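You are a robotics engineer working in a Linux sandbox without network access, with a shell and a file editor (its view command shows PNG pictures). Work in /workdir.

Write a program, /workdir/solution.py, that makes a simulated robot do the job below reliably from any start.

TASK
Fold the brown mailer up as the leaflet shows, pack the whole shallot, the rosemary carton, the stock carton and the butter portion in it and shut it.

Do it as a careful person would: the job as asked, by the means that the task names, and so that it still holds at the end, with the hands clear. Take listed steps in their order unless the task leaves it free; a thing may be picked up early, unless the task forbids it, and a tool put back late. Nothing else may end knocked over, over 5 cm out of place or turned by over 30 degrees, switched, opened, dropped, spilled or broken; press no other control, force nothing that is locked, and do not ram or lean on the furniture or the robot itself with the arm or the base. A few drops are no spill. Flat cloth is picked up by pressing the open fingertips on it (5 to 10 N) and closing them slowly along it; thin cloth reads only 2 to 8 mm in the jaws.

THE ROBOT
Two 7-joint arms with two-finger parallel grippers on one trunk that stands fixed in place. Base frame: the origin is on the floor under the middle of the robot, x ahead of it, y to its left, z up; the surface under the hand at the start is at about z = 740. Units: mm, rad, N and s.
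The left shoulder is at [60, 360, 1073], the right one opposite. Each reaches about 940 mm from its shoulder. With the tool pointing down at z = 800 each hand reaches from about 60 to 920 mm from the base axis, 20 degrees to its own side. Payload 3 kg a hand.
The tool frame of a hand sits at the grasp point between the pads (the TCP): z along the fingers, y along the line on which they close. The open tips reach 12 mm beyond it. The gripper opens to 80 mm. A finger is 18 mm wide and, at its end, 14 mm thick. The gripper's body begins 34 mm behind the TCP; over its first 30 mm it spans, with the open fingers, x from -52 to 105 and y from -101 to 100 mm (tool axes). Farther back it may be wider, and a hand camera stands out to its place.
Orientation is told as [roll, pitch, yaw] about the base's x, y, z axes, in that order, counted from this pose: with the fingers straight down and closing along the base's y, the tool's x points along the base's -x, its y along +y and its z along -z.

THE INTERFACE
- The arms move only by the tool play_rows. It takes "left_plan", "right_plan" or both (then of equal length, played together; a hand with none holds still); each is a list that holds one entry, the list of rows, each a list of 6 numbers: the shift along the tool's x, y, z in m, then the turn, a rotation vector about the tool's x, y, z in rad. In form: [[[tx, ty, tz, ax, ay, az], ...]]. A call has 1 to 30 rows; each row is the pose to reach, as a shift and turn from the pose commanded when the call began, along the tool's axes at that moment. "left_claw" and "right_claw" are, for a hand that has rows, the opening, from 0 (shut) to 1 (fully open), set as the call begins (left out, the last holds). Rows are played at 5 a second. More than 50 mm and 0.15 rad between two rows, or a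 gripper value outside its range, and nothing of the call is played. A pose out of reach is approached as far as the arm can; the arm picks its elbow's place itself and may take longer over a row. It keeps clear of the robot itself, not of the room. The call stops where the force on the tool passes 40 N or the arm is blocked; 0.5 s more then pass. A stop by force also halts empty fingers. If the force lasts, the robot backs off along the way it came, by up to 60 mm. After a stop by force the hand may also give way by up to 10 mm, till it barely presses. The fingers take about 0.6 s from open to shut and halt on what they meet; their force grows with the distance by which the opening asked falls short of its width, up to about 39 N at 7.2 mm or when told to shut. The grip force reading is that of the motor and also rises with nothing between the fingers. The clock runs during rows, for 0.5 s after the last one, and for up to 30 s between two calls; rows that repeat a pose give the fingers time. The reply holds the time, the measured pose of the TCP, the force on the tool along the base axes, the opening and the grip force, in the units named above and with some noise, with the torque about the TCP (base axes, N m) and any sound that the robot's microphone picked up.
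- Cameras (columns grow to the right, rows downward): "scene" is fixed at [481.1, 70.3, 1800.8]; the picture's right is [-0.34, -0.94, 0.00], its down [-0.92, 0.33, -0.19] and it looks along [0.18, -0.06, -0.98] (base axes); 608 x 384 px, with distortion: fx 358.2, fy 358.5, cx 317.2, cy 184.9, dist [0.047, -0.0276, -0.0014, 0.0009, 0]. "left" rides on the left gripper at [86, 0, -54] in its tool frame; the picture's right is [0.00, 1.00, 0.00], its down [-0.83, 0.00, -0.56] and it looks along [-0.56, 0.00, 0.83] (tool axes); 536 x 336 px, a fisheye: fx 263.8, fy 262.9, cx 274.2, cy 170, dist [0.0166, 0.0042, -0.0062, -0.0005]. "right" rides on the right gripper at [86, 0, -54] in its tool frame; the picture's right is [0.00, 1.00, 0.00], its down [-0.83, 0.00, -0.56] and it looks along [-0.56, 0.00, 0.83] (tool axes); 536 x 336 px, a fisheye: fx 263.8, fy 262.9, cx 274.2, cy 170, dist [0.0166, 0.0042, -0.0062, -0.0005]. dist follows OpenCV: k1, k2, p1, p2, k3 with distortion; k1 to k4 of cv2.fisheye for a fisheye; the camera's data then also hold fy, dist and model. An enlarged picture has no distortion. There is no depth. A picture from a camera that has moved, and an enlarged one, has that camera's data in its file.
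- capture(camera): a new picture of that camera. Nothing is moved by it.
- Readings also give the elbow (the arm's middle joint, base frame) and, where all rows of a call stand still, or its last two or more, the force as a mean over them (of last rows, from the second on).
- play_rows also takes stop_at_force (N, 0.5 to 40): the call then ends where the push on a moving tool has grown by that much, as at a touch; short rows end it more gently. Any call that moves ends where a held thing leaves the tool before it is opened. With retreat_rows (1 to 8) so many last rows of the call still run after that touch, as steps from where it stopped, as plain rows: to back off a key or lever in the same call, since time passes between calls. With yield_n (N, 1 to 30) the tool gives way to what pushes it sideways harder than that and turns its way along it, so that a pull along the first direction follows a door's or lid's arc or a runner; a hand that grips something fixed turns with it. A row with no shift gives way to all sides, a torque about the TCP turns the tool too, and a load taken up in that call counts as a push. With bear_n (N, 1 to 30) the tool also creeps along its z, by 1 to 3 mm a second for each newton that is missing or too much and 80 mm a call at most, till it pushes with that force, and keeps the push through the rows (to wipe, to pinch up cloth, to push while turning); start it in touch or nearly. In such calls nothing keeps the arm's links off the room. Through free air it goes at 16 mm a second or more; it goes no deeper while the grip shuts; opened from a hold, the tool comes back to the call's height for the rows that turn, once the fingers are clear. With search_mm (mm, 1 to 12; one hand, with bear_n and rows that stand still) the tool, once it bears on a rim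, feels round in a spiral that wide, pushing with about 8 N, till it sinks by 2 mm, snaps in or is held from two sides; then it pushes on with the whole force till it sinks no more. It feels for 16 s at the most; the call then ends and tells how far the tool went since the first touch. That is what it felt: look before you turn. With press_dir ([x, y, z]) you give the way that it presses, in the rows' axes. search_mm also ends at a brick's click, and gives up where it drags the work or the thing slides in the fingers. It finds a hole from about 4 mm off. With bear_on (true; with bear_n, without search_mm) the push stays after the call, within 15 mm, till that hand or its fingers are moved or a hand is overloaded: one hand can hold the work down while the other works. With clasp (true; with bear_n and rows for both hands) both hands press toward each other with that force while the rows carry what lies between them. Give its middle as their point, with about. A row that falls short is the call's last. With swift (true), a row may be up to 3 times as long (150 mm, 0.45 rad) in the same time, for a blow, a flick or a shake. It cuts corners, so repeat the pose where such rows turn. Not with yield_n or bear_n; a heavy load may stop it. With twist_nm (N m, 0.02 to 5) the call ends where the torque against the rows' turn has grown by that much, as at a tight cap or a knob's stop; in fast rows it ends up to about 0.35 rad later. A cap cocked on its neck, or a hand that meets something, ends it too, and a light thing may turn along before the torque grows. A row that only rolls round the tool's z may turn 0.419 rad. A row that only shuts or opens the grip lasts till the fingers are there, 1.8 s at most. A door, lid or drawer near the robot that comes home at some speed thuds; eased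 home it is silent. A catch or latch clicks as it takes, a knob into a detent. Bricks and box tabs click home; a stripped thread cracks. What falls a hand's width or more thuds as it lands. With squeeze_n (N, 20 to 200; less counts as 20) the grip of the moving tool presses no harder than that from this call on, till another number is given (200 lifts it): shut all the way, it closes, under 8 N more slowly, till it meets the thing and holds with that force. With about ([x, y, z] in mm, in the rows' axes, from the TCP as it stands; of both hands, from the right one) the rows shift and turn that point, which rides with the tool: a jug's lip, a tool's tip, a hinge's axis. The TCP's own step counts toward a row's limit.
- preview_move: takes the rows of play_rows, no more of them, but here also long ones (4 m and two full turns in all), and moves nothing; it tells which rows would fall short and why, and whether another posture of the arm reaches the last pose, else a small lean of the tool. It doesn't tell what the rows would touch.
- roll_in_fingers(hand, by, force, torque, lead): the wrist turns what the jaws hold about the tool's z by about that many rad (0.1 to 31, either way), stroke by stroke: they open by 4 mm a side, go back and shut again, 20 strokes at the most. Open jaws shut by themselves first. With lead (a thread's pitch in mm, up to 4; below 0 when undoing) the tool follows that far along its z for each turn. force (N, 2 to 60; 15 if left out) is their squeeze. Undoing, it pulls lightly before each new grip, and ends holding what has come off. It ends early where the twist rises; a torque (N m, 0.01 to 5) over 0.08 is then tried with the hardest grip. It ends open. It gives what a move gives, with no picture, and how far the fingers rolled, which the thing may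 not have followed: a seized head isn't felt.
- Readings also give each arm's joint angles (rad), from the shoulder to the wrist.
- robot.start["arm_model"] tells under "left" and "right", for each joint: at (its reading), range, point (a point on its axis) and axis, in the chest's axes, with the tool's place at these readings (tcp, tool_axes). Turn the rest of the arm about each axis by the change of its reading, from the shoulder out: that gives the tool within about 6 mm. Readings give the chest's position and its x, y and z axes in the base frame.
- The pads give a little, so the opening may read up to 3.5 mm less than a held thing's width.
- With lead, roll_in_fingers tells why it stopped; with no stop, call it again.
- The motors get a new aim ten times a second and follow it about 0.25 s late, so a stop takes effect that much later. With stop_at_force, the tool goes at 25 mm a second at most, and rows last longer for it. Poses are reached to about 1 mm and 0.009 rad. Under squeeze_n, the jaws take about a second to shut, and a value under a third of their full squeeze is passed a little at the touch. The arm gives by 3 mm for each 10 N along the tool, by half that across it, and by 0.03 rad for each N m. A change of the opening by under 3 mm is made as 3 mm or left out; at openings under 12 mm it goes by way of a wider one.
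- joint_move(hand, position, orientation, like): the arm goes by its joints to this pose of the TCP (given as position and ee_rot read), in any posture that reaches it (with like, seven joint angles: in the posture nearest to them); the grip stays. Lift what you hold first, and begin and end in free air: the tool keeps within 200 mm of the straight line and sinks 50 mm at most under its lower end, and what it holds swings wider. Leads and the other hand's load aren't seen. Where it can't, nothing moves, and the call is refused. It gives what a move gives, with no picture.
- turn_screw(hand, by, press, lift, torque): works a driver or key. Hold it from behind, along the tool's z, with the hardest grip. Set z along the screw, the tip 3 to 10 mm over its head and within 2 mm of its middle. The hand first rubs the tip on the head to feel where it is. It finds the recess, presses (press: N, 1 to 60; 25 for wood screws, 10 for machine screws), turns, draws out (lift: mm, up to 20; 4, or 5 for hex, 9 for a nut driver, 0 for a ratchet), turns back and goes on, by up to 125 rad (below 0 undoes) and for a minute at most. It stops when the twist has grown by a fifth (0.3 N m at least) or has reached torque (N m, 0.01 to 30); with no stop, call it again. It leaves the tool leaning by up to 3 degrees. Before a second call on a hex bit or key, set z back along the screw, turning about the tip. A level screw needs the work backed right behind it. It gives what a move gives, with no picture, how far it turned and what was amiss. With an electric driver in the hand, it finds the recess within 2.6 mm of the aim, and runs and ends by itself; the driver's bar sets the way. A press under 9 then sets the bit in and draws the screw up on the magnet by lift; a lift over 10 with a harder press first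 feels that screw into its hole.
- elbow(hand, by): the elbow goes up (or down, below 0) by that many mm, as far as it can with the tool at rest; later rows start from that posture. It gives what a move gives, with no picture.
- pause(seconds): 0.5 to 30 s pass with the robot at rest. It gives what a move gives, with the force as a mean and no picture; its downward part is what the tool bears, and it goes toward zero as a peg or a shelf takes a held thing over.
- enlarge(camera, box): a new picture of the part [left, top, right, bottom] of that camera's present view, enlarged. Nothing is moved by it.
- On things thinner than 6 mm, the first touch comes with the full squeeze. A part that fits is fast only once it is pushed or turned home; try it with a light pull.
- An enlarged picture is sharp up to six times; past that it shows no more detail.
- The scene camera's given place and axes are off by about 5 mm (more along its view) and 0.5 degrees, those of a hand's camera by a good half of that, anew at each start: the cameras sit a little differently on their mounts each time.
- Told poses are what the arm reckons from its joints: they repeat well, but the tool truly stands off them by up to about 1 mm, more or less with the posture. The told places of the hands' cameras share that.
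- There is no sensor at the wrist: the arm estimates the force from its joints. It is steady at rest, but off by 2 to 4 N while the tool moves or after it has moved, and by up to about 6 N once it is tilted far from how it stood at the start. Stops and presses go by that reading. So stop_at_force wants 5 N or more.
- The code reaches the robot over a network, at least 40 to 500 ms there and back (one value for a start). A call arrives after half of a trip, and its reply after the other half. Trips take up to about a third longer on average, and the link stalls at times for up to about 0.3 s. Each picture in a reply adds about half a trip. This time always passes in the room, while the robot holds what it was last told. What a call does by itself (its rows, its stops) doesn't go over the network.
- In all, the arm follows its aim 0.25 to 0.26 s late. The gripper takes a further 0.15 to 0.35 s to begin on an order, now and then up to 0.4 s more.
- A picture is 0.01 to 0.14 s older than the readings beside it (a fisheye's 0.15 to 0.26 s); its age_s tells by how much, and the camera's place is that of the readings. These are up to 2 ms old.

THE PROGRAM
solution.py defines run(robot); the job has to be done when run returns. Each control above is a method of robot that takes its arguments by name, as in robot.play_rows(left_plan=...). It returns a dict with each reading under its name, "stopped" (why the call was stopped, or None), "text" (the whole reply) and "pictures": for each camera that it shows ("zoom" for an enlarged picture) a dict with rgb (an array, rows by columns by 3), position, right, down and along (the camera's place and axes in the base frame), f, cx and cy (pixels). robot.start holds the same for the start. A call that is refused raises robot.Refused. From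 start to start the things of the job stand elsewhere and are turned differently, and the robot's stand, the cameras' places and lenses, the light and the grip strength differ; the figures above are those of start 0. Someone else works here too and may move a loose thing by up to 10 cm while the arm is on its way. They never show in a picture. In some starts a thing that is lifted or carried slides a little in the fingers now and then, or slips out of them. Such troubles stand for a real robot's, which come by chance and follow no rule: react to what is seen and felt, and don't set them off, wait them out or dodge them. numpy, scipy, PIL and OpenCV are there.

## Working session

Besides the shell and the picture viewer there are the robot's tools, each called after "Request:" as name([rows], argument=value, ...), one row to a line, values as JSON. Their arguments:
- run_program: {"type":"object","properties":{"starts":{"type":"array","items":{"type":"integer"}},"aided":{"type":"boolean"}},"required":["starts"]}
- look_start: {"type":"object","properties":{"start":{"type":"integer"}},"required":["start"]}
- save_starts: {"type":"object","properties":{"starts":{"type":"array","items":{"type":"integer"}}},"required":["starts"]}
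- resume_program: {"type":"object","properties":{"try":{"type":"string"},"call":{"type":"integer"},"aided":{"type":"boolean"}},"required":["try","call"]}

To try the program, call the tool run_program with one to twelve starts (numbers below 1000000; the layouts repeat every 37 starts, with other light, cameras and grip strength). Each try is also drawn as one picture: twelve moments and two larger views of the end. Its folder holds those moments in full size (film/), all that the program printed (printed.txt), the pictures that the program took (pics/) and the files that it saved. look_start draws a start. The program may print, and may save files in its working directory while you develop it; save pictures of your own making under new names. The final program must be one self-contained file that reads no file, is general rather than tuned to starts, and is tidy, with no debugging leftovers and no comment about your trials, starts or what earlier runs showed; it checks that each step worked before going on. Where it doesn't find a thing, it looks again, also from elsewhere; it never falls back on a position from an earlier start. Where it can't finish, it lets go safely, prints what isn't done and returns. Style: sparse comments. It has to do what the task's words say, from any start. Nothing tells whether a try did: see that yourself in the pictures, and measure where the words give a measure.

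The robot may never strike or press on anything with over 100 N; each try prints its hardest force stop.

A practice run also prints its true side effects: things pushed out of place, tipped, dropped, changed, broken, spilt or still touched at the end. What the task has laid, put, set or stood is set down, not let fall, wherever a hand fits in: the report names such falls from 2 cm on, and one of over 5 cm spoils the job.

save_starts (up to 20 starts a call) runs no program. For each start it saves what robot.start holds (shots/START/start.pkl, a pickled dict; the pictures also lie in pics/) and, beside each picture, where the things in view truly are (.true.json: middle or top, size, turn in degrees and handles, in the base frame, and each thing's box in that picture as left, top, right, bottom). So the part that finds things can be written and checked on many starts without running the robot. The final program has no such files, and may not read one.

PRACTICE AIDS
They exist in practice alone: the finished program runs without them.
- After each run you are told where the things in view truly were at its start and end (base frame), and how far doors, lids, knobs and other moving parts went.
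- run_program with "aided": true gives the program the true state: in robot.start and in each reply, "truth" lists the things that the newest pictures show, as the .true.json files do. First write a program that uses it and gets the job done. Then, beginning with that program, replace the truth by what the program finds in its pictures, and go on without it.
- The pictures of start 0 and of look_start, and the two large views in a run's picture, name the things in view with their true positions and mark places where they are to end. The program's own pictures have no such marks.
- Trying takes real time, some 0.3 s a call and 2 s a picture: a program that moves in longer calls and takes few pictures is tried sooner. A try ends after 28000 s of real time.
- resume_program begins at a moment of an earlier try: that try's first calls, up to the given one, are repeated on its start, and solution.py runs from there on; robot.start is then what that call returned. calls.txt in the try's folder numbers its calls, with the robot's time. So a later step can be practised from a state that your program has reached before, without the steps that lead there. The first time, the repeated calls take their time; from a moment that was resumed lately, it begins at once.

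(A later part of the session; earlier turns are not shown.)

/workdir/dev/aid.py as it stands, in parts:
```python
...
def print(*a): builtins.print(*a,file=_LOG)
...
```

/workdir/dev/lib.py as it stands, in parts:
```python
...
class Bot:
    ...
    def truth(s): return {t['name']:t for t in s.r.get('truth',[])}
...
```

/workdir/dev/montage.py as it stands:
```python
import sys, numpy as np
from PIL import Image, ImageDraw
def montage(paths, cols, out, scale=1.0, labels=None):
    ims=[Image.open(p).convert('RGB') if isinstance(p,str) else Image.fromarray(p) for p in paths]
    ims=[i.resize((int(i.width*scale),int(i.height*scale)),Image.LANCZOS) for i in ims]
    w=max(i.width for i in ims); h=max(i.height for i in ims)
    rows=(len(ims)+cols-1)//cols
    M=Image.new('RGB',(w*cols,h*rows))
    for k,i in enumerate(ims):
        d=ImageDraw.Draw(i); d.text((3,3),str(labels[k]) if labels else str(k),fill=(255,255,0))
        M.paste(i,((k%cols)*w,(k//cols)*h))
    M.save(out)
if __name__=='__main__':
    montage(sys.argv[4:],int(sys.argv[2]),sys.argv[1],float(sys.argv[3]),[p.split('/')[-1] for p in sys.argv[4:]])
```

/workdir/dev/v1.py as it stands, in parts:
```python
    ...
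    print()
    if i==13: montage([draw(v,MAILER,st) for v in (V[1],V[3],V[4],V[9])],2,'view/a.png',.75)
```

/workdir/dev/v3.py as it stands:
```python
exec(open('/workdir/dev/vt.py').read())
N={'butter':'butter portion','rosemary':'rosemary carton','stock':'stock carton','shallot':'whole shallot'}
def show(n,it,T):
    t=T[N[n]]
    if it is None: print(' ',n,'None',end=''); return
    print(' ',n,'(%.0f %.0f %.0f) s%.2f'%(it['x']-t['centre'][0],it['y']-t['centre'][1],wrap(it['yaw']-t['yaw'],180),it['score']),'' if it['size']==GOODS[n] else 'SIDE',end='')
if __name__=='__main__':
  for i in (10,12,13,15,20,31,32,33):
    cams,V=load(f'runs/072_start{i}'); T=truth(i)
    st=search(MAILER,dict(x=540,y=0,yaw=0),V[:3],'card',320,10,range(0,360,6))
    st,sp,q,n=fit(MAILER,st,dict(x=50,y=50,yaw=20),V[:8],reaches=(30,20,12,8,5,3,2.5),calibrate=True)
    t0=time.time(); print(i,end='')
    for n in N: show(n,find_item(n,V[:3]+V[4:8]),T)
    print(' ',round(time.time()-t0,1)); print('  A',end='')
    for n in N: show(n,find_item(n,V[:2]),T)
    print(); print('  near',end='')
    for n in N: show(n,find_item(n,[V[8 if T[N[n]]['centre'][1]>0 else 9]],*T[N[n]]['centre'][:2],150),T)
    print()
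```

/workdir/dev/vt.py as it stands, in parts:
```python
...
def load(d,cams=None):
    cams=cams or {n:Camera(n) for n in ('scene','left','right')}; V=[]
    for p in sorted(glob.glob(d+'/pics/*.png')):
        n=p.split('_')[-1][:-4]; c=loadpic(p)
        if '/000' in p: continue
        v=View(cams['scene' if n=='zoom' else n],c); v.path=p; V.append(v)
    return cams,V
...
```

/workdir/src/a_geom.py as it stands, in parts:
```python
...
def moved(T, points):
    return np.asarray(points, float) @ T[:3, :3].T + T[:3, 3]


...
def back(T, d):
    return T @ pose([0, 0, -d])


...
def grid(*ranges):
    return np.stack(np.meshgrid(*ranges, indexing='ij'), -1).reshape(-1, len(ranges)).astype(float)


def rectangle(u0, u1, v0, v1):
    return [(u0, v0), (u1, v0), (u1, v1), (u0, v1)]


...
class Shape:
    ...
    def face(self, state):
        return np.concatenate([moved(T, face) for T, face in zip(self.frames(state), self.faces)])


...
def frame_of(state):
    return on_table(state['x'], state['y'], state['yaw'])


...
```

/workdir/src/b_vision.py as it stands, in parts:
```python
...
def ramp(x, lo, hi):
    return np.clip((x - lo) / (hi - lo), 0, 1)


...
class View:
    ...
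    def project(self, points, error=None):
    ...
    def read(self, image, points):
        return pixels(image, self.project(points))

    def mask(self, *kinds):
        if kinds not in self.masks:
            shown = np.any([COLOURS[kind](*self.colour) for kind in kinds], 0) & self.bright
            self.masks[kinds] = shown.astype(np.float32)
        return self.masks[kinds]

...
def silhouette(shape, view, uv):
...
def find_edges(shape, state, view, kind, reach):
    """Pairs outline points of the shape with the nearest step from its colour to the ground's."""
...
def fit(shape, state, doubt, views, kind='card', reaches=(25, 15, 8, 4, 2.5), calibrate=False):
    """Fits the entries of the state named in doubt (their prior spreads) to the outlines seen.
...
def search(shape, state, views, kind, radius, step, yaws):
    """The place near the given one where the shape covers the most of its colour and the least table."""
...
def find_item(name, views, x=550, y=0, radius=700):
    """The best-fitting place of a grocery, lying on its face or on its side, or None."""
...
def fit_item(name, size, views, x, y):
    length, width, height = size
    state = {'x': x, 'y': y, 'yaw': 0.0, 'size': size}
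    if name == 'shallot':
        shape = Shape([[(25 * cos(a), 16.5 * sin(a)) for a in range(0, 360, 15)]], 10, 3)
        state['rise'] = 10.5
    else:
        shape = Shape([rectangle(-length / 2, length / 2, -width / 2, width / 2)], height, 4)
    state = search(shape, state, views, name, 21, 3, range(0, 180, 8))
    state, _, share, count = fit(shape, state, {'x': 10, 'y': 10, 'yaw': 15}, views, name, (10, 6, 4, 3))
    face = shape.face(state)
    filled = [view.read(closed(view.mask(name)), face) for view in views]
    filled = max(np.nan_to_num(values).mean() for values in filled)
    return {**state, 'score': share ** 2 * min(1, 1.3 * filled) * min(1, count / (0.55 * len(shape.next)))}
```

```bash
cd /workdir; for r in 054 055 058 059; do echo == $r; cat runs/$r*/log.txt | sed -e 's/ LFe=[0-9]*//; s/ c(.*) y/ y/' | cut -c1-175; done; sed -n '/^def main/,$p' runs/058*/solution.py
```

```text
== 054
9 hold l(-45 -68 55) F(-5 -5 18) w2.9 F=91 B=69 LBe=82  y-0 t0 
12 e45 r(153 -50 35) F(-2 -1 -2) w0.0 F=91 RFe=44 LBe=82  y-0 t0 
13 e90 r(119 -26 35) F(1 -1 -2) w0.0 F=90 RFe=92 LBe=82  y-0 t0 
14 e135 r(90 -27 34) F(0 1 -0) w0.0 F=90 B=69 RFe=138 LBe=82  y-0 t0 
16 off l(-44 -68 55) F(-4 -4 16) w2.9 r(205 -39 85) F(-2 1 -1) w0.0 F=90 RFe=82 LBe=82  y-0 t0 
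18 e45 r(156 58 48) F(-0 2 -1) w0.0 F=90 RFe=82 LBe=82 RBe=36  y-0 t0 
GAP 0
19 e90 r(126 35 56) F(5 2 -1) w0.0 F=89 RFe=82 LBe=82 RBe=77 LO=1 RW=24  y8 t4 
GAP 0
20 e135 r(93 41 55) F(20 3 -2) w0.0 F=87 B=75 RFe=82 RBe=101 LO=1 RW=67  y7 t0 
GAP 0
22 off l(-44 -67 52) F(-2 -2 11) w3.1 r(206 48 101) F(-2 -0 -1) w0.0 F=89 RFe=82 LBe=82 RBe=59 RW=38  y3 t0 
CALL 22
ABORT 24 stops so far: 1, the hardest at 40 N / stopped in row 8 (right hand): the force on the tool passed its limit at 40 N (the readings are from after the stop); the comma
== 055
9 hold l(-45 -68 56) F(1 -0 19) w2.9 F=90 B=69 LBe=82  y-0 t0 
12 e45 r(152 -50 39) F(-1 -1 -1) w0.0 F=90 RFe=46 LBe=82  y-0 t0 
13 e90 r(118 -25 39) F(0 -1 -1) w0.0 F=90 RFe=96 LBe=82  y-0 t0 
14 e135 r(89 -26 39) F(1 1 -1) w0.0 F=90 B=69 RFe=138 LBe=82  y-0 t0 
16 off l(-45 -68 56) F(1 -0 19) w2.9 r(204 -38 89) F(-3 0 -1) w0.0 F=90 RFe=82 LBe=82  y-0 t0 
18 e45 r(155 59 52) F(1 1 -2) w0.0 F=90 RFe=82 LBe=82 RBe=36 RW=1  y-0 t1 
19 e90 r(123 35 60) F(3 1 0) w0.0 F=89 RFe=82 LBe=82 RBe=80 LO=1 RW=36  y6 t4 
20 e135 r(83 38 61) F(0 -0 1) w0.0 F=85 B=75 RFe=82 RBe=116 LO=1 RW=96  y6 t0 
22 off l(-46 -67 55) F(-1 2 15) w4.6 r(205 49 106) F(-3 -0 -0) w0.0 F=85 RFe=82 LBe=82 RBe=69 LO=1 RW=56  y6 t0 
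CALL 22
26 edge l(-46 -86 95) F(-0 1 -0) w2.9 r(275 -5 20) F(5 2 -2) w46.9 F=55 RFe=82 LBe=82 RBe=68 RO=1  y-0 t17 
27 down l(-48 -79 56) F(-6 -2 4) w2.9 r(265 -4 37) F(6 3 1) w46.4 F=80 RFe=82 LBe=82 RBe=68 RO=5 RT=13 RI=12  y-0 t1 
28 press l(-48 -69 55) F(-8 -2 17) w2.9 r(265 -4 37) F(6 3 1) w46.4 F=90 B=69 RFe=82 LBe=82 RO=4 RT=13 RI=13  y-0 t0 
29 a50 r(213 -5 94) F(1 1 -1) w47.7 F=90 RFe=83 LBe=82 RBe=68 RO=21 RT=50 RI=14 RW=56  y-0 t0 
30 a90 r(143 -6 120) F(0 2 0) w47.7 F=90 RFe=88 LBe=82 RBe=76 RO=59 RT=55 RI=12 RW=56  y-0 t0 
31 a116 r(97 -5 106) F(-0 1 2) w48.0 F=90 RFe=89 LBe=82 RBe=96 RO=85 RT=56 RI=13 RW=56  y-0 t0 
CALL 31
33 r84 r(87 -5 91) F(-2 0 8) w48.3 F=90 B=69 RFe=90 RBe=105 RO=90 RT=36 RI=46 RW=56  y-0 t0 
34 r90 0 r(87 -5 86) F(0 0 13) w47.9 F=90 B=70 RFe=93 RBe=106 RO=91 RT=30 RI=57 RW=56  y-0 t0 
36 r95 1 r(86 -5 83) F(-1 -1 12) w48.0 F=90 B=72 RFe=102 RBe=108 RO=91 RT=30 RI=62 RW=56  y-0 t0 
39 r100 2 r(86 -5 80) F(0 -0 13) w47.9 F=90 B=75 RFe=108 RBe=109 RO=91 RT=32 RI=62 RW=56  y-0 t0 
42 r105 2 r(86 -5 76) F(-1 1 13) w48.1 F=90 B=78 RFe=107 RBe=110 RO=91 RT=36 RI=63 RW=56  y-0 t0 
44 r110 1 r(87 -5 73) F(-1 0 15) w48.1 F=90 B=81 RFe=108 RBe=110 RO=91 RT=38 RI=66 RW=56  y-0 t0 
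46 r115 1 r(88 -5 69) F(-1 1 12) w48.1 F=90 B=83 RFe=103 RBe=108 RO=91 RT=38 RI=72 RW=56  y-0 t0 
47 r120 0 r(89 -5 67) F(-1 0 14) w48.1 F=90 B=84 RFe=101 RBe=106 RO=91 RT=37 RI=76 RW=56  y-0 t0 
48 r125 0 r(92 -6 58) F(-2 0 3) w48.0 F=90 B=83 RFe=90 RBe=89 RO=88 RT=52 RI=76 RW=56  y-0 t0 
49 r130 0 r(93 -6 55) F(-2 2 2) w48.1 F=90 B=82 RFe=89 RBe=89 RO=86 RT=55 RI=77 RW=56  y-0 t0 
50 r135 0 r(95 -6 52) F(-4 2 2) w48.4 F=90 B=82 RFe=89 RBe=89 RO=87 RT=53 RI=82 RW=56  y-0 t0 
51 W36 r(100 -6 45) F(-4 -0 2) w36.8 F=90 B=82 RFe=90 RBe=89 RO=88 RT=54 RI=97 RW=56  y-0 t0 
52 W26 r(101 -5 42) F(-2 -0 2) w26.2 F=90 B=82 RFe=90 RBe=90 RO=89 RT=54 RI=108 RW=56  y-0 t0 
53 W18 r(102 -5 39) F(-3 0 2) w18.8 F=90 B=83 RFe=90 RBe=90 RO=90 RT=55 RI=114 RW=56  y-0 t0 
55 W9 r(104 -5 36) F(1 0 0) w9.8 F=90 RFe=90 LBe=82 RBe=90 RO=90 RT=58 RI=121 RW=54  y-0 t0 
56 z13 r(104 -5 35) F(6 -5 28) w10.2 F=90 RFe=90 LBe=82 RBe=90 RO=90 RT=66 RI=112 RW=54  y-0 t0 
57   w r(104 -5 35) F(6 -5 26) w10.3 F=90 RFe=90 LBe=82 RBe=90 RO=90 RT=69 RI=110 RW=54  y-0 t0 
58   w r(104 -4 34) F(6 -6 26) w10.3 F=90 B=84 RFe=90 RBe=90 RO=90 RT=69 RI=110 RW=54  y-0 t0 
59   w r(104 -4 34) F(6 -5 26) w10.3 F=90 B=84 RFe=90 RBe=90 RO=90 RT=69 RI=110 RW=54  y-0 t0 
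60   w r(103 -4 34) F(6 -5 28) w10.3 F=90 B=84 RFe=90 RBe=90 RO=90 RT=69 RI=110 RW=54  y-0 t0 
62 W8 r(104 -6 36) F(1 -0 0) w9.2 F=90 RFe=90 LBe=82 RBe=90 RO=90 RT=64 RI=116 RW=54  y-0 t0 
63 z13 r(104 -5 34) F(6 -6 26) w10.0 F=90 RFe=90 LBe=82 RBe=90 RO=90 RT=69 RI=110 RW=54  y-0 t0 
64   w r(103 -5 34) F(5 -6 25) w10.0 F=90 RFe=90 LBe=82 RBe=90 RO=90 RT=69 RI=110 RW=54  y-0 t0 
65   w r(103 -5 34) F(5 -5 25) w10.0 F=90 RFe=90 LBe=82 RBe=90 RO=90 RT=69 RI=110 RW=54  y-0 t0 
66   w r(103 -4 34) F(5 -4 25) w10.0 F=90 RFe=90 LBe=82 RBe=90 RO=90 RT=69 RI=110 RW=54  y-0 t0 
67   w r(103 -4 34) F(5 -4 25) w10.0 F=90 RFe=90 LBe=82 RBe=90 RO=90 RT=69 RI=110 RW=54  y-0 t0 
69 W7 r(104 -5 36) F(1 -2 1) w9.2 F=90 RFe=90 LBe=82 RBe=90 RO=90 RT=63 RI=116 RW=54  y-0 t0 
70 z13 r(104 -5 34) F(5 -5 26) w9.3 F=90 RFe=90 LBe=82 RBe=90 RO=90 RT=70 RI=110 RW=54  y-0 t0 
71   w r(104 -5 34) F(4 -4 21) w9.4 F=90 RFe=90 LBe=82 RBe=90 RO=90 RT=78 RI=103 RW=54  y-0 t0 
72   w r(103 -4 33) F(3 -3 21) w9.4 F=90 RFe=90 LBe=82 RBe=90 RO=90 RT=80 RI=100 RW=49  y-0 t0 heard: click, click
74 set r(103 -4 32) F(3 -4 27) w9.4 F=90 RFe=90 LBe=82 RBe=90 RO=90 RT=88 RI=92 RW=48  y-0 t0 
77 done r(328 -60 201) F(-1 2 -0) w28.5 F=90 B=87 RFe=90 LBe=82 RO=90 RT=88 RI=92  y-0 t0 
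CALL 77
SHORT left 222 0.79 left hand out of reach, approached as far as the arm can: row 5 (row 5: joint 6, 7 at its end (1 is at the shoulder); short by 28.0 mm and 0.105 rad)
85 hold r(43 -70 54) F(1 -0 17) w2.9 F=90 B=88 RFe=90 LBe=82 RBe=90 RO=90 RT=87 RI=92  y0 t0 
SHORT left 143 0.81 left hand out of reach, approached as far as the arm can: row 7 (row 7: joint 5, 6 at its end (1 is at the shoulder); short by 16.0 mm and 0.122 rad)
90 edge l(-274 -5 21) F(2 1 -1) w47.9 r(43 -70 78) F(-1 1 -1) w2.9 F=89 B=88 RFe=90 RBe=90 LO=-4 RO=90 LT=-1 RT=87 LI=-1 RI=92  y0 t1 
91 down l(-263 -5 37) F(1 0 -2) w47.9 r(44 -69 56) F(-2 0 0) w2.9 F=89 B=88 RFe=90 RBe=90 RO=90 RT=87 RI=92  y0 t0 
92 press l(-263 -5 37) F(1 -0 -2) w47.9 r(43 -69 54) F(1 -1 16) w2.9 F=90 B=88 RFe=90 RBe=90 RO=90 RT=87 RI=92  y0 t0 
SHORT left 54 0.14 left hand out of reach, approached as far as the arm can: row 5 (row 5: joint 1, 6 at its end (1 is at the shoulder); short by 6.0 mm and 0.017 rad)
93 a50 l(-252 -6 56) F(0 1 0) w47.9 F=90 RFe=90 RBe=90 RO=90 RT=87 RI=92  y0 t0 left hand out of reach, approached as far as the arm can: row 5 (row 5: joint 1, 6 at its 
SHORT left 118 0.14 left hand out of reach, approached as far as the arm can: row 2 (row 2: joint 1, 6 at its end (1 is at the shoulder); short by 6.0 mm and 0.017 rad)
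94 a90 l(-247 -7 59) F(0 1 -1) w47.9 F=90 RFe=90 RBe=90 RO=90 RT=87 RI=92  y0 t0 left hand out of reach, approached as far as the arm can: row 2 (row 2: joint 1, 6 at its 
SHORT left 145 0.14 left hand out of reach, approached as far as the arm can: row 3 (row 3: joint 1, 6 at its end (1 is at the shoulder); short by 7.0 mm and 0.017 rad)
95 a116 l(-238 -9 63) F(0 -0 -2) w47.9 F=90 RFe=90 RBe=90 RO=90 RT=87 RI=92  y0 t0 left hand out of reach, approached as far as the arm can: row 3 (row 3: joint 1, 6 at its 
CALL 95
SHORT left 144 0.14 left hand out of reach, approached as far as the arm can: row 1 (row 1: joint 1, 6 at its end (1 is at the shoulder); short by 31.0 mm and 0.035 rad)
97 r84 l(-232 -10 64) F(1 -1 1) w47.9 F=90 RFe=90 RBe=90 RO=90 RT=87 RI=92  y0 t0 left hand out of reach, approached as far as the arm can: row 1 (row 1: joint 1, 6 at its 
SHORT left 36 0.04 left hand out of reach, approached as far as the arm can: row 8 (row 8: joint 1, 6 at its end (1 is at the shoulder); short by 3.0 mm and 0.017 rad)
SHORT left 77 0.09 left hand out of reach, approached as far as the arm can: row 1 (row 1: joint 1, 6 at its end (1 is at the shoulder); short by 33.0 mm and 0.035 rad)
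== 058
swing left 8.8 [-100, 69, 112, 149, -61, 83, 6] [-100, 68, 112, 149, -60, 82, 6] 
swing right 2.9 [-68, 60, 86, 149, -68, 39, -20] [-68, 58, 86, 149, -66, 37, -21] 
10 hold r(46 -69 56) F(1 -0 18) w2.9 F=90 B=88 RFe=90 LBe=82 RBe=90 RO=90 RT=88 RI=92 RW=45  y0 t0 
14 edge l(-276 -5 20) F(-1 1 -0) w47.2 r(47 -69 79) F(1 -0 -0) w2.9 F=90 B=88 RFe=90 LO=1 RO=90 RT=88 RI=92 RW=45  y0 t1 
15 down l(-266 -4 37) F(-6 2 0) w46.4 r(48 -69 57) F(6 0 3) w2.9 F=90 B=88 RFe=90 LBe=82 LO=7 RO=90 LT=11 RT=88 LI=11 RI=92  y0 t1 
16 press l(-266 -4 38) F(-7 2 0) w46.2 r(48 -69 56) F(6 0 18) w2.9 F=90 B=88 RFe=90 LBe=82 LO=6 RO=90 LT=12 RT=88 LI=12 RI=92  y0 t0 
17 a50 l(-215 -5 94) F(-2 3 -2) w47.5 F=89 RFe=90 LBe=82 LO=21 RO=90 LT=48 RT=88 LI=15 RI=92  y0 t0 
18 a90 l(-146 -5 120) F(-0 0 0) w47.5 F=90 RFe=90 LBe=87 LO=60 RO=90 LT=51 RT=87 LI=12 RI=92  y0 t0 
19 a116 l(-100 -5 107) F(-0 2 0) w47.9 F=90 RFe=90 LBe=89 LO=84 RO=90 LT=55 RT=87 LI=12 RI=92  y0 t0 
CALL 19
21 r84 l(-90 -5 89) F(1 1 2) w47.9 F=90 RFe=90 LBe=89 LO=88 RO=90 LT=71 RT=87 LI=12 RI=92  y0 t0 
22 r90 0 l(-89 -5 83) F(-0 3 2) w47.9 F=90 RFe=90 LBe=89 LO=87 RO=90 LT=76 RT=87 LI=12 RI=92  y0 t0 
23 r95 0 l(-89 -5 80) F(0 2 2) w47.9 F=90 RFe=90 LBe=89 LO=87 RO=90 LT=80 RT=87 LI=12 RI=92  y0 t0 
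24 r100 0 l(-89 -5 75) F(1 1 3) w47.9 F=90 RFe=90 LBe=89 LO=87 RO=90 LT=85 RT=87 LI=12 RI=92  y0 t0 
25 r105 0 l(-90 -6 73) F(2 1 2) w47.9 F=90 RFe=90 LBe=89 LO=87 RO=90 LT=89 RT=87 LI=12 RI=92  y0 t0 
26 r110 0 l(-90 -5 69) F(2 -1 2) w47.9 F=90 RFe=90 LBe=89 LO=87 RO=90 LT=94 RT=87 LI=12 RI=92  y0 t0 
27 r115 0 l(-91 -5 66) F(4 -2 3) w48.1 F=90 RFe=90 LBe=89 LO=87 RO=90 LT=95 RT=87 LI=15 RI=92  y0 t0 
28 r120 0 l(-92 -5 63) F(3 -2 4) w48.1 F=90 RFe=90 LBe=89 LO=87 RO=90 LT=94 RT=87 LI=20 RI=92  y0 t0 
29 r125 0 l(-93 -5 59) F(4 0 3) w48.4 F=90 RFe=90 LBe=89 LO=87 RO=90 LT=93 RT=87 LI=27 RI=92  y0 t0 
30 r130 0 l(-95 -5 57) F(4 -0 2) w48.6 F=90 RFe=90 LBe=89 LO=88 RO=90 LT=93 RT=87 LI=31 RI=92  y0 t0 
31 r135 0 l(-97 -5 54) F(6 1 2) w48.8 F=90 RFe=90 LBe=89 LO=88 RO=90 LT=92 RT=87 LI=37 RI=92  y0 t0 
32 W36 l(-102 -5 46) F(2 0 4) w36.1 F=90 RFe=90 LBe=90 LO=89 RO=90 LT=98 RT=87 LI=51 RI=92  y0 t0 
33 W26 l(-103 -5 43) F(4 -0 3) w26.7 F=90 RFe=90 LBe=90 LO=89 RO=90 LT=98 RT=87 LI=61 RI=92  y0 t0 
34 W18 l(-102 -5 41) F(5 -2 7) w21.1 F=90 RFe=90 LBe=90 LO=89 RO=90 LT=98 RT=87 LI=63 RI=92  y0 t0 
36 W6.5 l(-102 -5 41) F(6 -1 11) w20.6 F=90 RFe=90 LBe=90 LO=89 RO=90 LT=96 RT=87 LI=65 RI=92  y0 t0 
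SHORT left 15 0.02 
37 z13 l(-102 -5 40) F(1 -5 35) w20.8 F=90 RFe=90 LBe=90 LO=89 RO=90 LT=96 RT=87 LI=66 RI=92  y0 t0 
38   w l(-102 -5 39) F(1 -5 35) w20.8 F=90 RFe=90 LBe=90 LO=89 RO=90 LT=95 RT=87 LI=68 RI=92  y0 t0 
39   w l(-102 -5 39) F(1 -4 34) w20.7 F=90 RFe=90 LBe=90 LO=89 RO=90 LT=94 RT=87 LI=69 RI=92  y0 t0 
40   w l(-102 -5 39) F(1 -4 34) w20.6 F=90 B=88 RFe=90 LBe=90 LO=89 RO=90 LT=93 RT=87 LI=70 RI=92  y0 t0 
41   w l(-102 -5 38) F(1 -4 33) w20.4 F=90 B=88 RFe=90 LBe=90 LO=89 RO=90 LT=92 RT=87 LI=71 RI=92  y0 t0 
43 W5.5 l(-102 -5 32) F(13 -1 21) w21.8 F=90 B=88 RFe=90 LBe=90 LO=89 RO=90 LT=89 RT=87 LI=76 RI=92  y0 t0 
ABORT 44 stops so far: 1, the hardest at 40 N / stopped in row 6 (left hand): the force on the tool passed its limit at 40 N (the readings are from after the stop); the comman
== 059
2 clamp l(-100 -5 41) F(-0 -3 9) w21.6 F=90 RFe=90 LBe=90 LO=90 RO=90 LT=86 RT=87 LI=77 RI=92  y-0 t0 
3 roll2 l(-104 -5 42) F(-4 -2 10) w11.8 F=90 RFe=90 LBe=90 LO=90 RO=90 LT=69 RT=87 LI=106 RI=92  y-0 t0 
4 roll11 l(-106 -5 41) F(3 1 6) w12.4 F=90 RFe=90 LBe=90 LO=90 RO=90 LT=69 RT=87 LI=109 RI=92  y-0 t0 
5 roll0 l(-105 -5 40) F(1 -1 6) w9.2 F=90 RFe=90 LBe=90 LO=90 RO=90 LT=71 RT=87 LI=109 RI=92  y-0 t0 
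8 W6.5 l(-106 -5 36) F(1 1 3) w9.4 F=90 RFe=90 LBe=90 RBe=90 LO=90 RO=90 LT=78 RT=87 LI=102 RI=92  y-0 t0 
9 z12 l(-105 -5 32) F(-5 -2 24) w9.4 F=90 RFe=90 LBe=90 RBe=90 LO=90 RO=90 LT=82 RT=87 LI=98 RI=92  y-0 t0 heard: click, click
11 set l(-105 -5 31) F(-6 -2 27) w9.4 F=90 RFe=90 LBe=90 RBe=90 LO=90 RO=90 LT=89 RT=87 LI=91 RI=92  y-0 t0 
14 done l(-330 -58 201) F(1 0 1) w28.5 F=90 B=89 RFe=90 RBe=90 RO=90 LT=88 RT=87 LI=91 RI=92 RW=45  y-0 t0 
swing left 5.0 [-63, 18, 58, 127, 67, 75, 49] [-61, 17, 56, 127, 68, 76, 48] 
swing right 3.9 [-61, 18, 57, 126, 66, 76, 49] [-60, 17, 55, 126, 67, 77, 48] 
CALL 19
21 fpinch l(-90 77 233) F(0 2 -0) w2.5 F=90 B=89 LBe=90 LO=90 LT=88 LI=91 RW=45  y-0 t1 
22 t50 l(-90 51 222) F(-1 3 7) w2.5 F=90 B=89 lid=5 tuck=48 LBe=90 LO=90 LT=88 LI=91 RW=45  y-0 t5 
23 t100 l(-90 41 193) F(-1 2 6) w2.5 F=90 B=89 lid=5 tuck=98 LBe=90 LO=90 LT=88 LI=91 RW=45  y-0 t4 
25 t55 l(-90 48 219) F(2 2 2) w2.5 F=90 B=89 tuck=55 LBe=90 LO=90 LT=88 LI=91 RW=45  y-0 t1 
27 foff l(-197 30 234) F(3 3 -1) w23.6 B=89 tuck=55 LBe=90 LO=90 LT=88 RT=87 LI=91 RW=45  y-0 t0 
CALL 27
30 wpinch l(-143 74 150) F(-1 2 -2) w2.9 r(130 41 151) F(0 2 3) w2.9 LBe=90 RBe=90 LO=90 RO=90 LT=88 RT=87 LI=91 RI=92 LW=1 RW=45  y-0 t0 
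31 w50 l(-126 39 151) F(1 2 -1) w2.9 r(127 39 151) F(-1 2 3) w2.9 lid=-1 LBe=90 RBe=90 LO=90 RO=90 LT=88 RT=87 LI=91 RI=92 LW=50 RW=49  y-0 t1 
34 wopen l(-139 54 150) F(1 2 -2) w79.6 r(129 41 151) F(-1 2 2) w79.6 lid=-1 LBe=90 RBe=90 LO=90 RO=90 LT=88 RT=87 LI=91 RI=92 LW=25 RW=46  y-0 t0 
35 palm0 l(-124 67 160) F(1 2 -4) w79.6 r(114 52 160) F(-0 2 1) w79.6 lid=-1 tuck=55 LBe=90 RBe=90 LO=90 RO=90 LT=88 RT=87 RI=92 LW=25 RW=46  y-0 t0 
CALL 36
37 palm0.4 l(-97 49 159) F(0 3 -3) w79.6 r(88 42 159) F(1 3 0) w79.6 tuck=55 LBe=90 RBe=90 RO=90 LT=88 RT=87 RI=92 LW=31 RW=79  y3 t0 
38 palm0.7 l(-82 40 159) F(-2 4 -2) w79.6 r(77 38 158) F(4 4 1) w79.6 tuck=55 LBe=90 RBe=90 LO=90 LT=88 RT=87 LI=91 LW=54 RW=91  y1 t0 
39 palm1 l(-64 37 159) F(-4 2 -2) w79.6 r(65 36 158) F(4 3 0) w79.6 lid=1 tuck=55 LBe=90 RBe=90 LT=88 RT=87 LI=91 RI=92 LW=91 RW=89  y-1 t0 
40 lam75 l(-64 7 158) F(-1 4 -2) w80.0 r(65 7 159) F(2 4 0) w79.6 lid=5 tuck=55 RBe=90 RO=90 LT=88 RT=87 LI=91 RI=92 LW=91 RW=90  y-0 t3 
41 lam60 l(-64 -14 142) F(-2 4 0) w80.0 r(65 -14 142) F(1 4 3) w80.0 lid=11 tuck=55 LO=90 RO=90 LT=88 RT=87 LI=91 RI=92 LW=90 RW=90  y-0 t0 
42 lam45 l(-64 -37 135) F(-1 4 -2) w80.0 r(65 -37 136) F(1 4 2) w80.0 lid=9 tuck=55 LO=90 RO=90 LT=88 RT=87 LI=91 RI=92 LW=90 RW=90  y-0 t0 
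43 lam35 l(-64 -51 127) F(-2 3 -1) w80.0 r(65 -51 127) F(2 4 3) w80.0 lid=8 tuck=55 LO=90 RO=90 LT=88 RT=87 LI=91 RI=92 LW=90 RW=90  y-0 t0 
46 unclasp l(-81 -51 127) F(2 3 -2) w79.6 r(82 -51 127) F(-0 3 0) w79.8 lid=3 LBe=90 RBe=90 RO=90 LT=88 RT=87 LI=91 RI=92 LW=70 RW=73  y-0 t0 
47 woff l(-226 -36 195) F(1 3 -2) w79.6 r(226 -37 195) F(-1 4 -0) w79.6 LBe=90 RBe=90 LO=90 RO=90 LT=88 RT=87 LI=91 RI=92 LW=52 RW=56  y-0 t0 
CALL 47
swing left 4.1 [-44, 41, 99, 128, -44, 67, -11] [-44, 39, 99, 129, -43, 66, -12] 
CALL 49
51 l32 l(0 -65 125) F(1 0 1) w79.6 F=90 lid=6 tuck=101 RFe=90 LT=88 RT=87 LI=91 RI=92 RW=56  y1 t0 
53 t70 20 63 l(-0 -58 123) F(1 -0 2) w62.7 F=90 lid=4 tuck=104 RFe=90 LT=88 RT=87 LI=91 RI=92 RW=56  y1 t0 
54 t82 26 53 l(-0 -54 122) F(2 0 1) w52.6 F=90 lid=3 tuck=97 RFe=90 LT=88 RT=87 LI=91 RI=92 RW=56  y1 t0 
55 t92 30 45 l(-0 -50 122) F(2 -1 -0) w44.7 F=90 lid=2 tuck=93 RFe=90 LT=88 RT=87 LI=91 RI=92 RW=56  y1 t0 
56 t101 32 38 l(0 -48 122) F(1 -1 1) w37.6 F=90 lid=1 tuck=90 RFe=90 LT=88 RT=87 LI=91 RI=92 RW=56  y1 t0 
57 t108 34 34 l(0 -46 123) F(1 -1 1) w33.8 F=90 lid=1 tuck=85 RFe=90 LT=88 RT=87 LI=91 RI=92 RW=56  y1 t0 
58 l26 l(-0 -50 114) F(1 -0 0) w33.8 F=90 lid=1 tuck=75 RFe=90 LO=90 LT=88 RT=87 LI=91 RI=92  y1 t0 
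59 l23 l(0 -52 107) F(0 2 1) w33.8 F=90 lid=1 tuck=75 RFe=90 LO=90 LT=88 RT=87 LI=91 RI=92  y1 t0 
60 l20 l(-0 -54 101) F(2 1 1) w33.8 F=90 lid=1 tuck=75 RFe=90 LO=90 LT=88 RT=87 LI=91 RI=92  y1 t0 
62 rel l(0 -62 106) F(1 1 -1) w49.6 F=90 lid=1 tuck=75 RFe=90 LO=90 LT=88 RT=87 LI=91 RI=92  y1 t0 
63 l5 l(0 -66 88) F(1 -1 0) w49.6 F=90 lid=-1 RFe=90 LO=90 RO=90 LT=88 RT=87 LI=91 RI=92  y1 t1 
64 l0 l(-0 -66 74) F(1 -0 1) w49.6 F=90 B=91 RFe=90 LO=90 RO=90 LT=88 RT=87 LI=91 RI=92  y1 t0 
65 held l(-0 -66 74) F(1 -0 1) w49.6 F=90 B=91 RFe=90 LO=90 RO=90 LT=88 RT=87 LI=91 RI=92  y1 t0 
66 off l(-1 -66 198) F(0 0 -0) w49.6 F=90 lid=-1 tuck=64 RFe=90 LT=88 RT=87 LI=91 LW=52 RW=56  y1 t0 
67 end l(-1 -66 198) F(0 -0 0) w49.6 F=90 lid=-1 tuck=64 RFe=90 LT=88 RT=87 LI=91 LW=52 RW=56  y1 t0 
def main(b):
    M=true_frame(b); b.cmd['left']=up(HF(M,'left'),-7); h='left'
    b.go(**{h:[HF(M,h),HF(M,h,90)]},v=4); b.claw(h,0.3,3); b.go(**{h:[back(HF(M,h,90),100)]})
    swing(b,'left',up(side(M,h),60),60)
    M=true_frame(b); swing(b,'right',back(HF(M,'right'),130),60); hold_front(b,'right',M,90)
    chain_lift(b,'left','right',-1,M,True); print('CALL',b.n); chain_roll(b,'left',-1,M); click(b,'left',-1,M); print('CALL',b.n)
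    let_go(b,'right',M,90); print('CALL',b.n); b.pic('scene'); b.pic('left')
```

```bash
cd /workdir; python3 - <<'EOF'
s=open('src/b_vision.py').read()
old=s[s.index("    face = shape.face(state)\n    filled"):]
new='''    face = shape.face(state)
    seen = [(np.nan_to_num(view.read(view.mask(name), face)).mean(), len(find_edges(shape, state, view, name, 3)[0]))
            for view in views]
    filled = sum(fill * n for fill, n in seen) / max(count, 1)
    return {**state, 'score': share ** 2 * ramp(filled, 0.2, 0.55) * min(1, count / (0.55 * len(shape.next)))}
'''
s=s.replace(old,new)
s+='''

class Room:
    """A map of the table: where it is bare, and how high the things on it stand."""
    CELL = 6.0

    def __init__(self, views, mailer, items):
        self.xs, self.ys = np.arange(100, 1100, self.CELL), np.arange(-760, 760, self.CELL)
        cells = grid(self.xs, self.ys, [TABLE])
        open_to = [np.maximum(view.mask('table') * (view.colour[2] > -0.9),
                              cv2.dilate(silhouette(MAILER, view, view.project(MAILER.rim(mailer))), np.ones((5, 5))))
                   for view in views]
        hidden, self.height = np.ones(len(cells), bool), np.zeros(len(cells))
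        for z in range(0, 130, 16):
            for view, image in zip(views, open_to):
                hidden[hidden] = ~(view.read(image, cells[hidden] + [0, 0, z]) > 0.7)
            self.height[hidden] = z + 16
        self.height = self.height.reshape(len(self.xs), len(self.ys))
        for item in items:
            self.height[self.draw([footprint(item, 12)])] = 0
        taken = cv2.morphologyEx((self.height > 0).astype(np.uint8), cv2.MORPH_OPEN, np.ones((2, 2)))
        middle = np.abs(self.ys) < 400
        edge = np.median(self.xs[(taken[:, middle] == 0).argmax(0)])
        self.bare = (taken == 0) & (self.xs > edge + 12)[:, None]
        self.height[(taken == 0) | (self.xs < edge + 24)[:, None]] = 0
        # Leaflets are wide and lean back.
        wide = cv2.morphologyEx((self.height > 0).astype(np.uint8), cv2.MORPH_OPEN, np.ones((20, 30))) > 0
        behind = wide & (self.xs > edge + 420)[:, None]
        self.height[behind] = (20 + 1.4 * self.CELL * np.cumsum(behind, 0))[behind]
        self.depth = self.xs[behind[:, np.abs(self.ys) < 260].any(1)].min(initial=self.xs[-1])

    def cells(self, points):
        index = np.round((np.asarray(points)[:, :2] - [self.xs[0], self.ys[0]]) / self.CELL).astype(int)
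        return np.clip(index, 0, [len(self.xs) - 1, len(self.ys) - 1])

    def draw(self, outlines):
        image = np.zeros((len(self.xs), len(self.ys)), np.uint8)
        for outline in outlines:
            cv2.fillConvexPoly(image, self.cells(outline)[:, ::-1].astype(np.int32), 1)
        return image > 0

    def relief(self, items=()):
        height = self.height.copy()
        for item in items:
            height[self.draw([footprint(item)])] = item['size'][2] + 4
        return cv2.dilate(height, np.ones((3, 3)))

    def clashes(self, relief, points):
        height = relief[tuple(self.cells(points).T)]
        return int(((height > 0) & (points[:, 2] - TABLE < height + 4)).sum())


def footprint(item, margin=0):
    a, b = item['size'][0] / 2 + margin, item['size'][1] / 2 + margin
    return moved(frame_of(item), [(u, v, 0) for u, v in rectangle(-a, a, -b, b)])
'''
open('src/b_vision.py','w').write(s)
EOF
cat > dev/v4.py <<'EOF'
exec(open('/workdir/dev/vt.py').read())
src=open('/workdir/dev/v3.py').read(); exec(src[src.index('N={'):src.index('if __name__')])
import pickle
ims=[]
for i in (10,12,13,15,20,31,32,33):
    cams,V=load(f'runs/072_start{i}'); T=truth(i)
    st=search(MAILER,dict(x=540,y=0,yaw=0),V[:3],'card',320,10,range(0,360,6))
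    st,sp,q,n=fit(MAILER,st,dict(x=50,y=50,yaw=20),V[:8],reaches=(30,20,12,8,5,3,2.5),calibrate=True)
    W=V[:3]+V[4:8]; I={n:find_item(n,W) for n in N}; print(i,end='')
    for n in N: show(n,I[n],T)
    t0=time.time(); R=Room(W,st,I.values()); print(' depth',R.depth,round(time.time()-t0,1))
    H=R.relief(I.values()); im=cv2.applyColorMap(np.clip(H*1.7,0,255).astype(np.uint8),cv2.COLORMAP_JET)[...,::-1].copy(); im[H==0]=90; im[(H==0)&R.bare]=230
    ims.append(im[::-1,::-1].copy())
montage(ims,4,'view/a.png',1.5)
EOF
python3 dev/v4.py
```

```text
10  butter (-0 0 1) s0.45   rosemary (2 -2 -0) s0.97   stock (0 -1 -1) s0.86   shallot (-0 1 1) s1.00  depth 808.0 0.1
12  butter (1 -0 -0) s0.92   rosemary (-0 -0 -0) s1.00   stock (2 0 -0) s0.92   shallot (-3 -1 0) s1.00  depth 820.0 0.1
13  butter (-1 -0 0) s0.93   rosemary (-2 -0 -0) s1.00   stock (-0 0 -0) s0.72   shallot (-0 2 2) s1.00  depth 910.0 0.1
15  butter (1 -1 0) s0.97   rosemary (1 1 -0) s1.00   stock (2 -1 1) s0.78   shallot (3 3 4) s1.00  depth 868.0 0.2
20  butter (-1 -2 -1) s0.64   rosemary (0 -2 -0) s1.00   stock (-0 -1 1) s0.73   shallot (2 -0 -0) s1.00  depth 970.0 0.1
31  butter (-1 -1 0) s1.00   rosemary (1 -1 1) s1.00   stock (-0 -1 1) s0.99   shallot (1 -4 -1) s1.00  depth 826.0 0.1
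32  butter (2 -0 -0) s0.81   rosemary (0 0 0) s1.00   stock (1 0 0) s1.00   shallot (-4 1 1) s1.00  depth 844.0 0.1
33  butter (-1 0 0) s1.00   rosemary (1 0 0) s1.00   stock (-0 -1 1) s0.84   shallot (6 -1 -1) s1.00  depth 868.0 0.1
```

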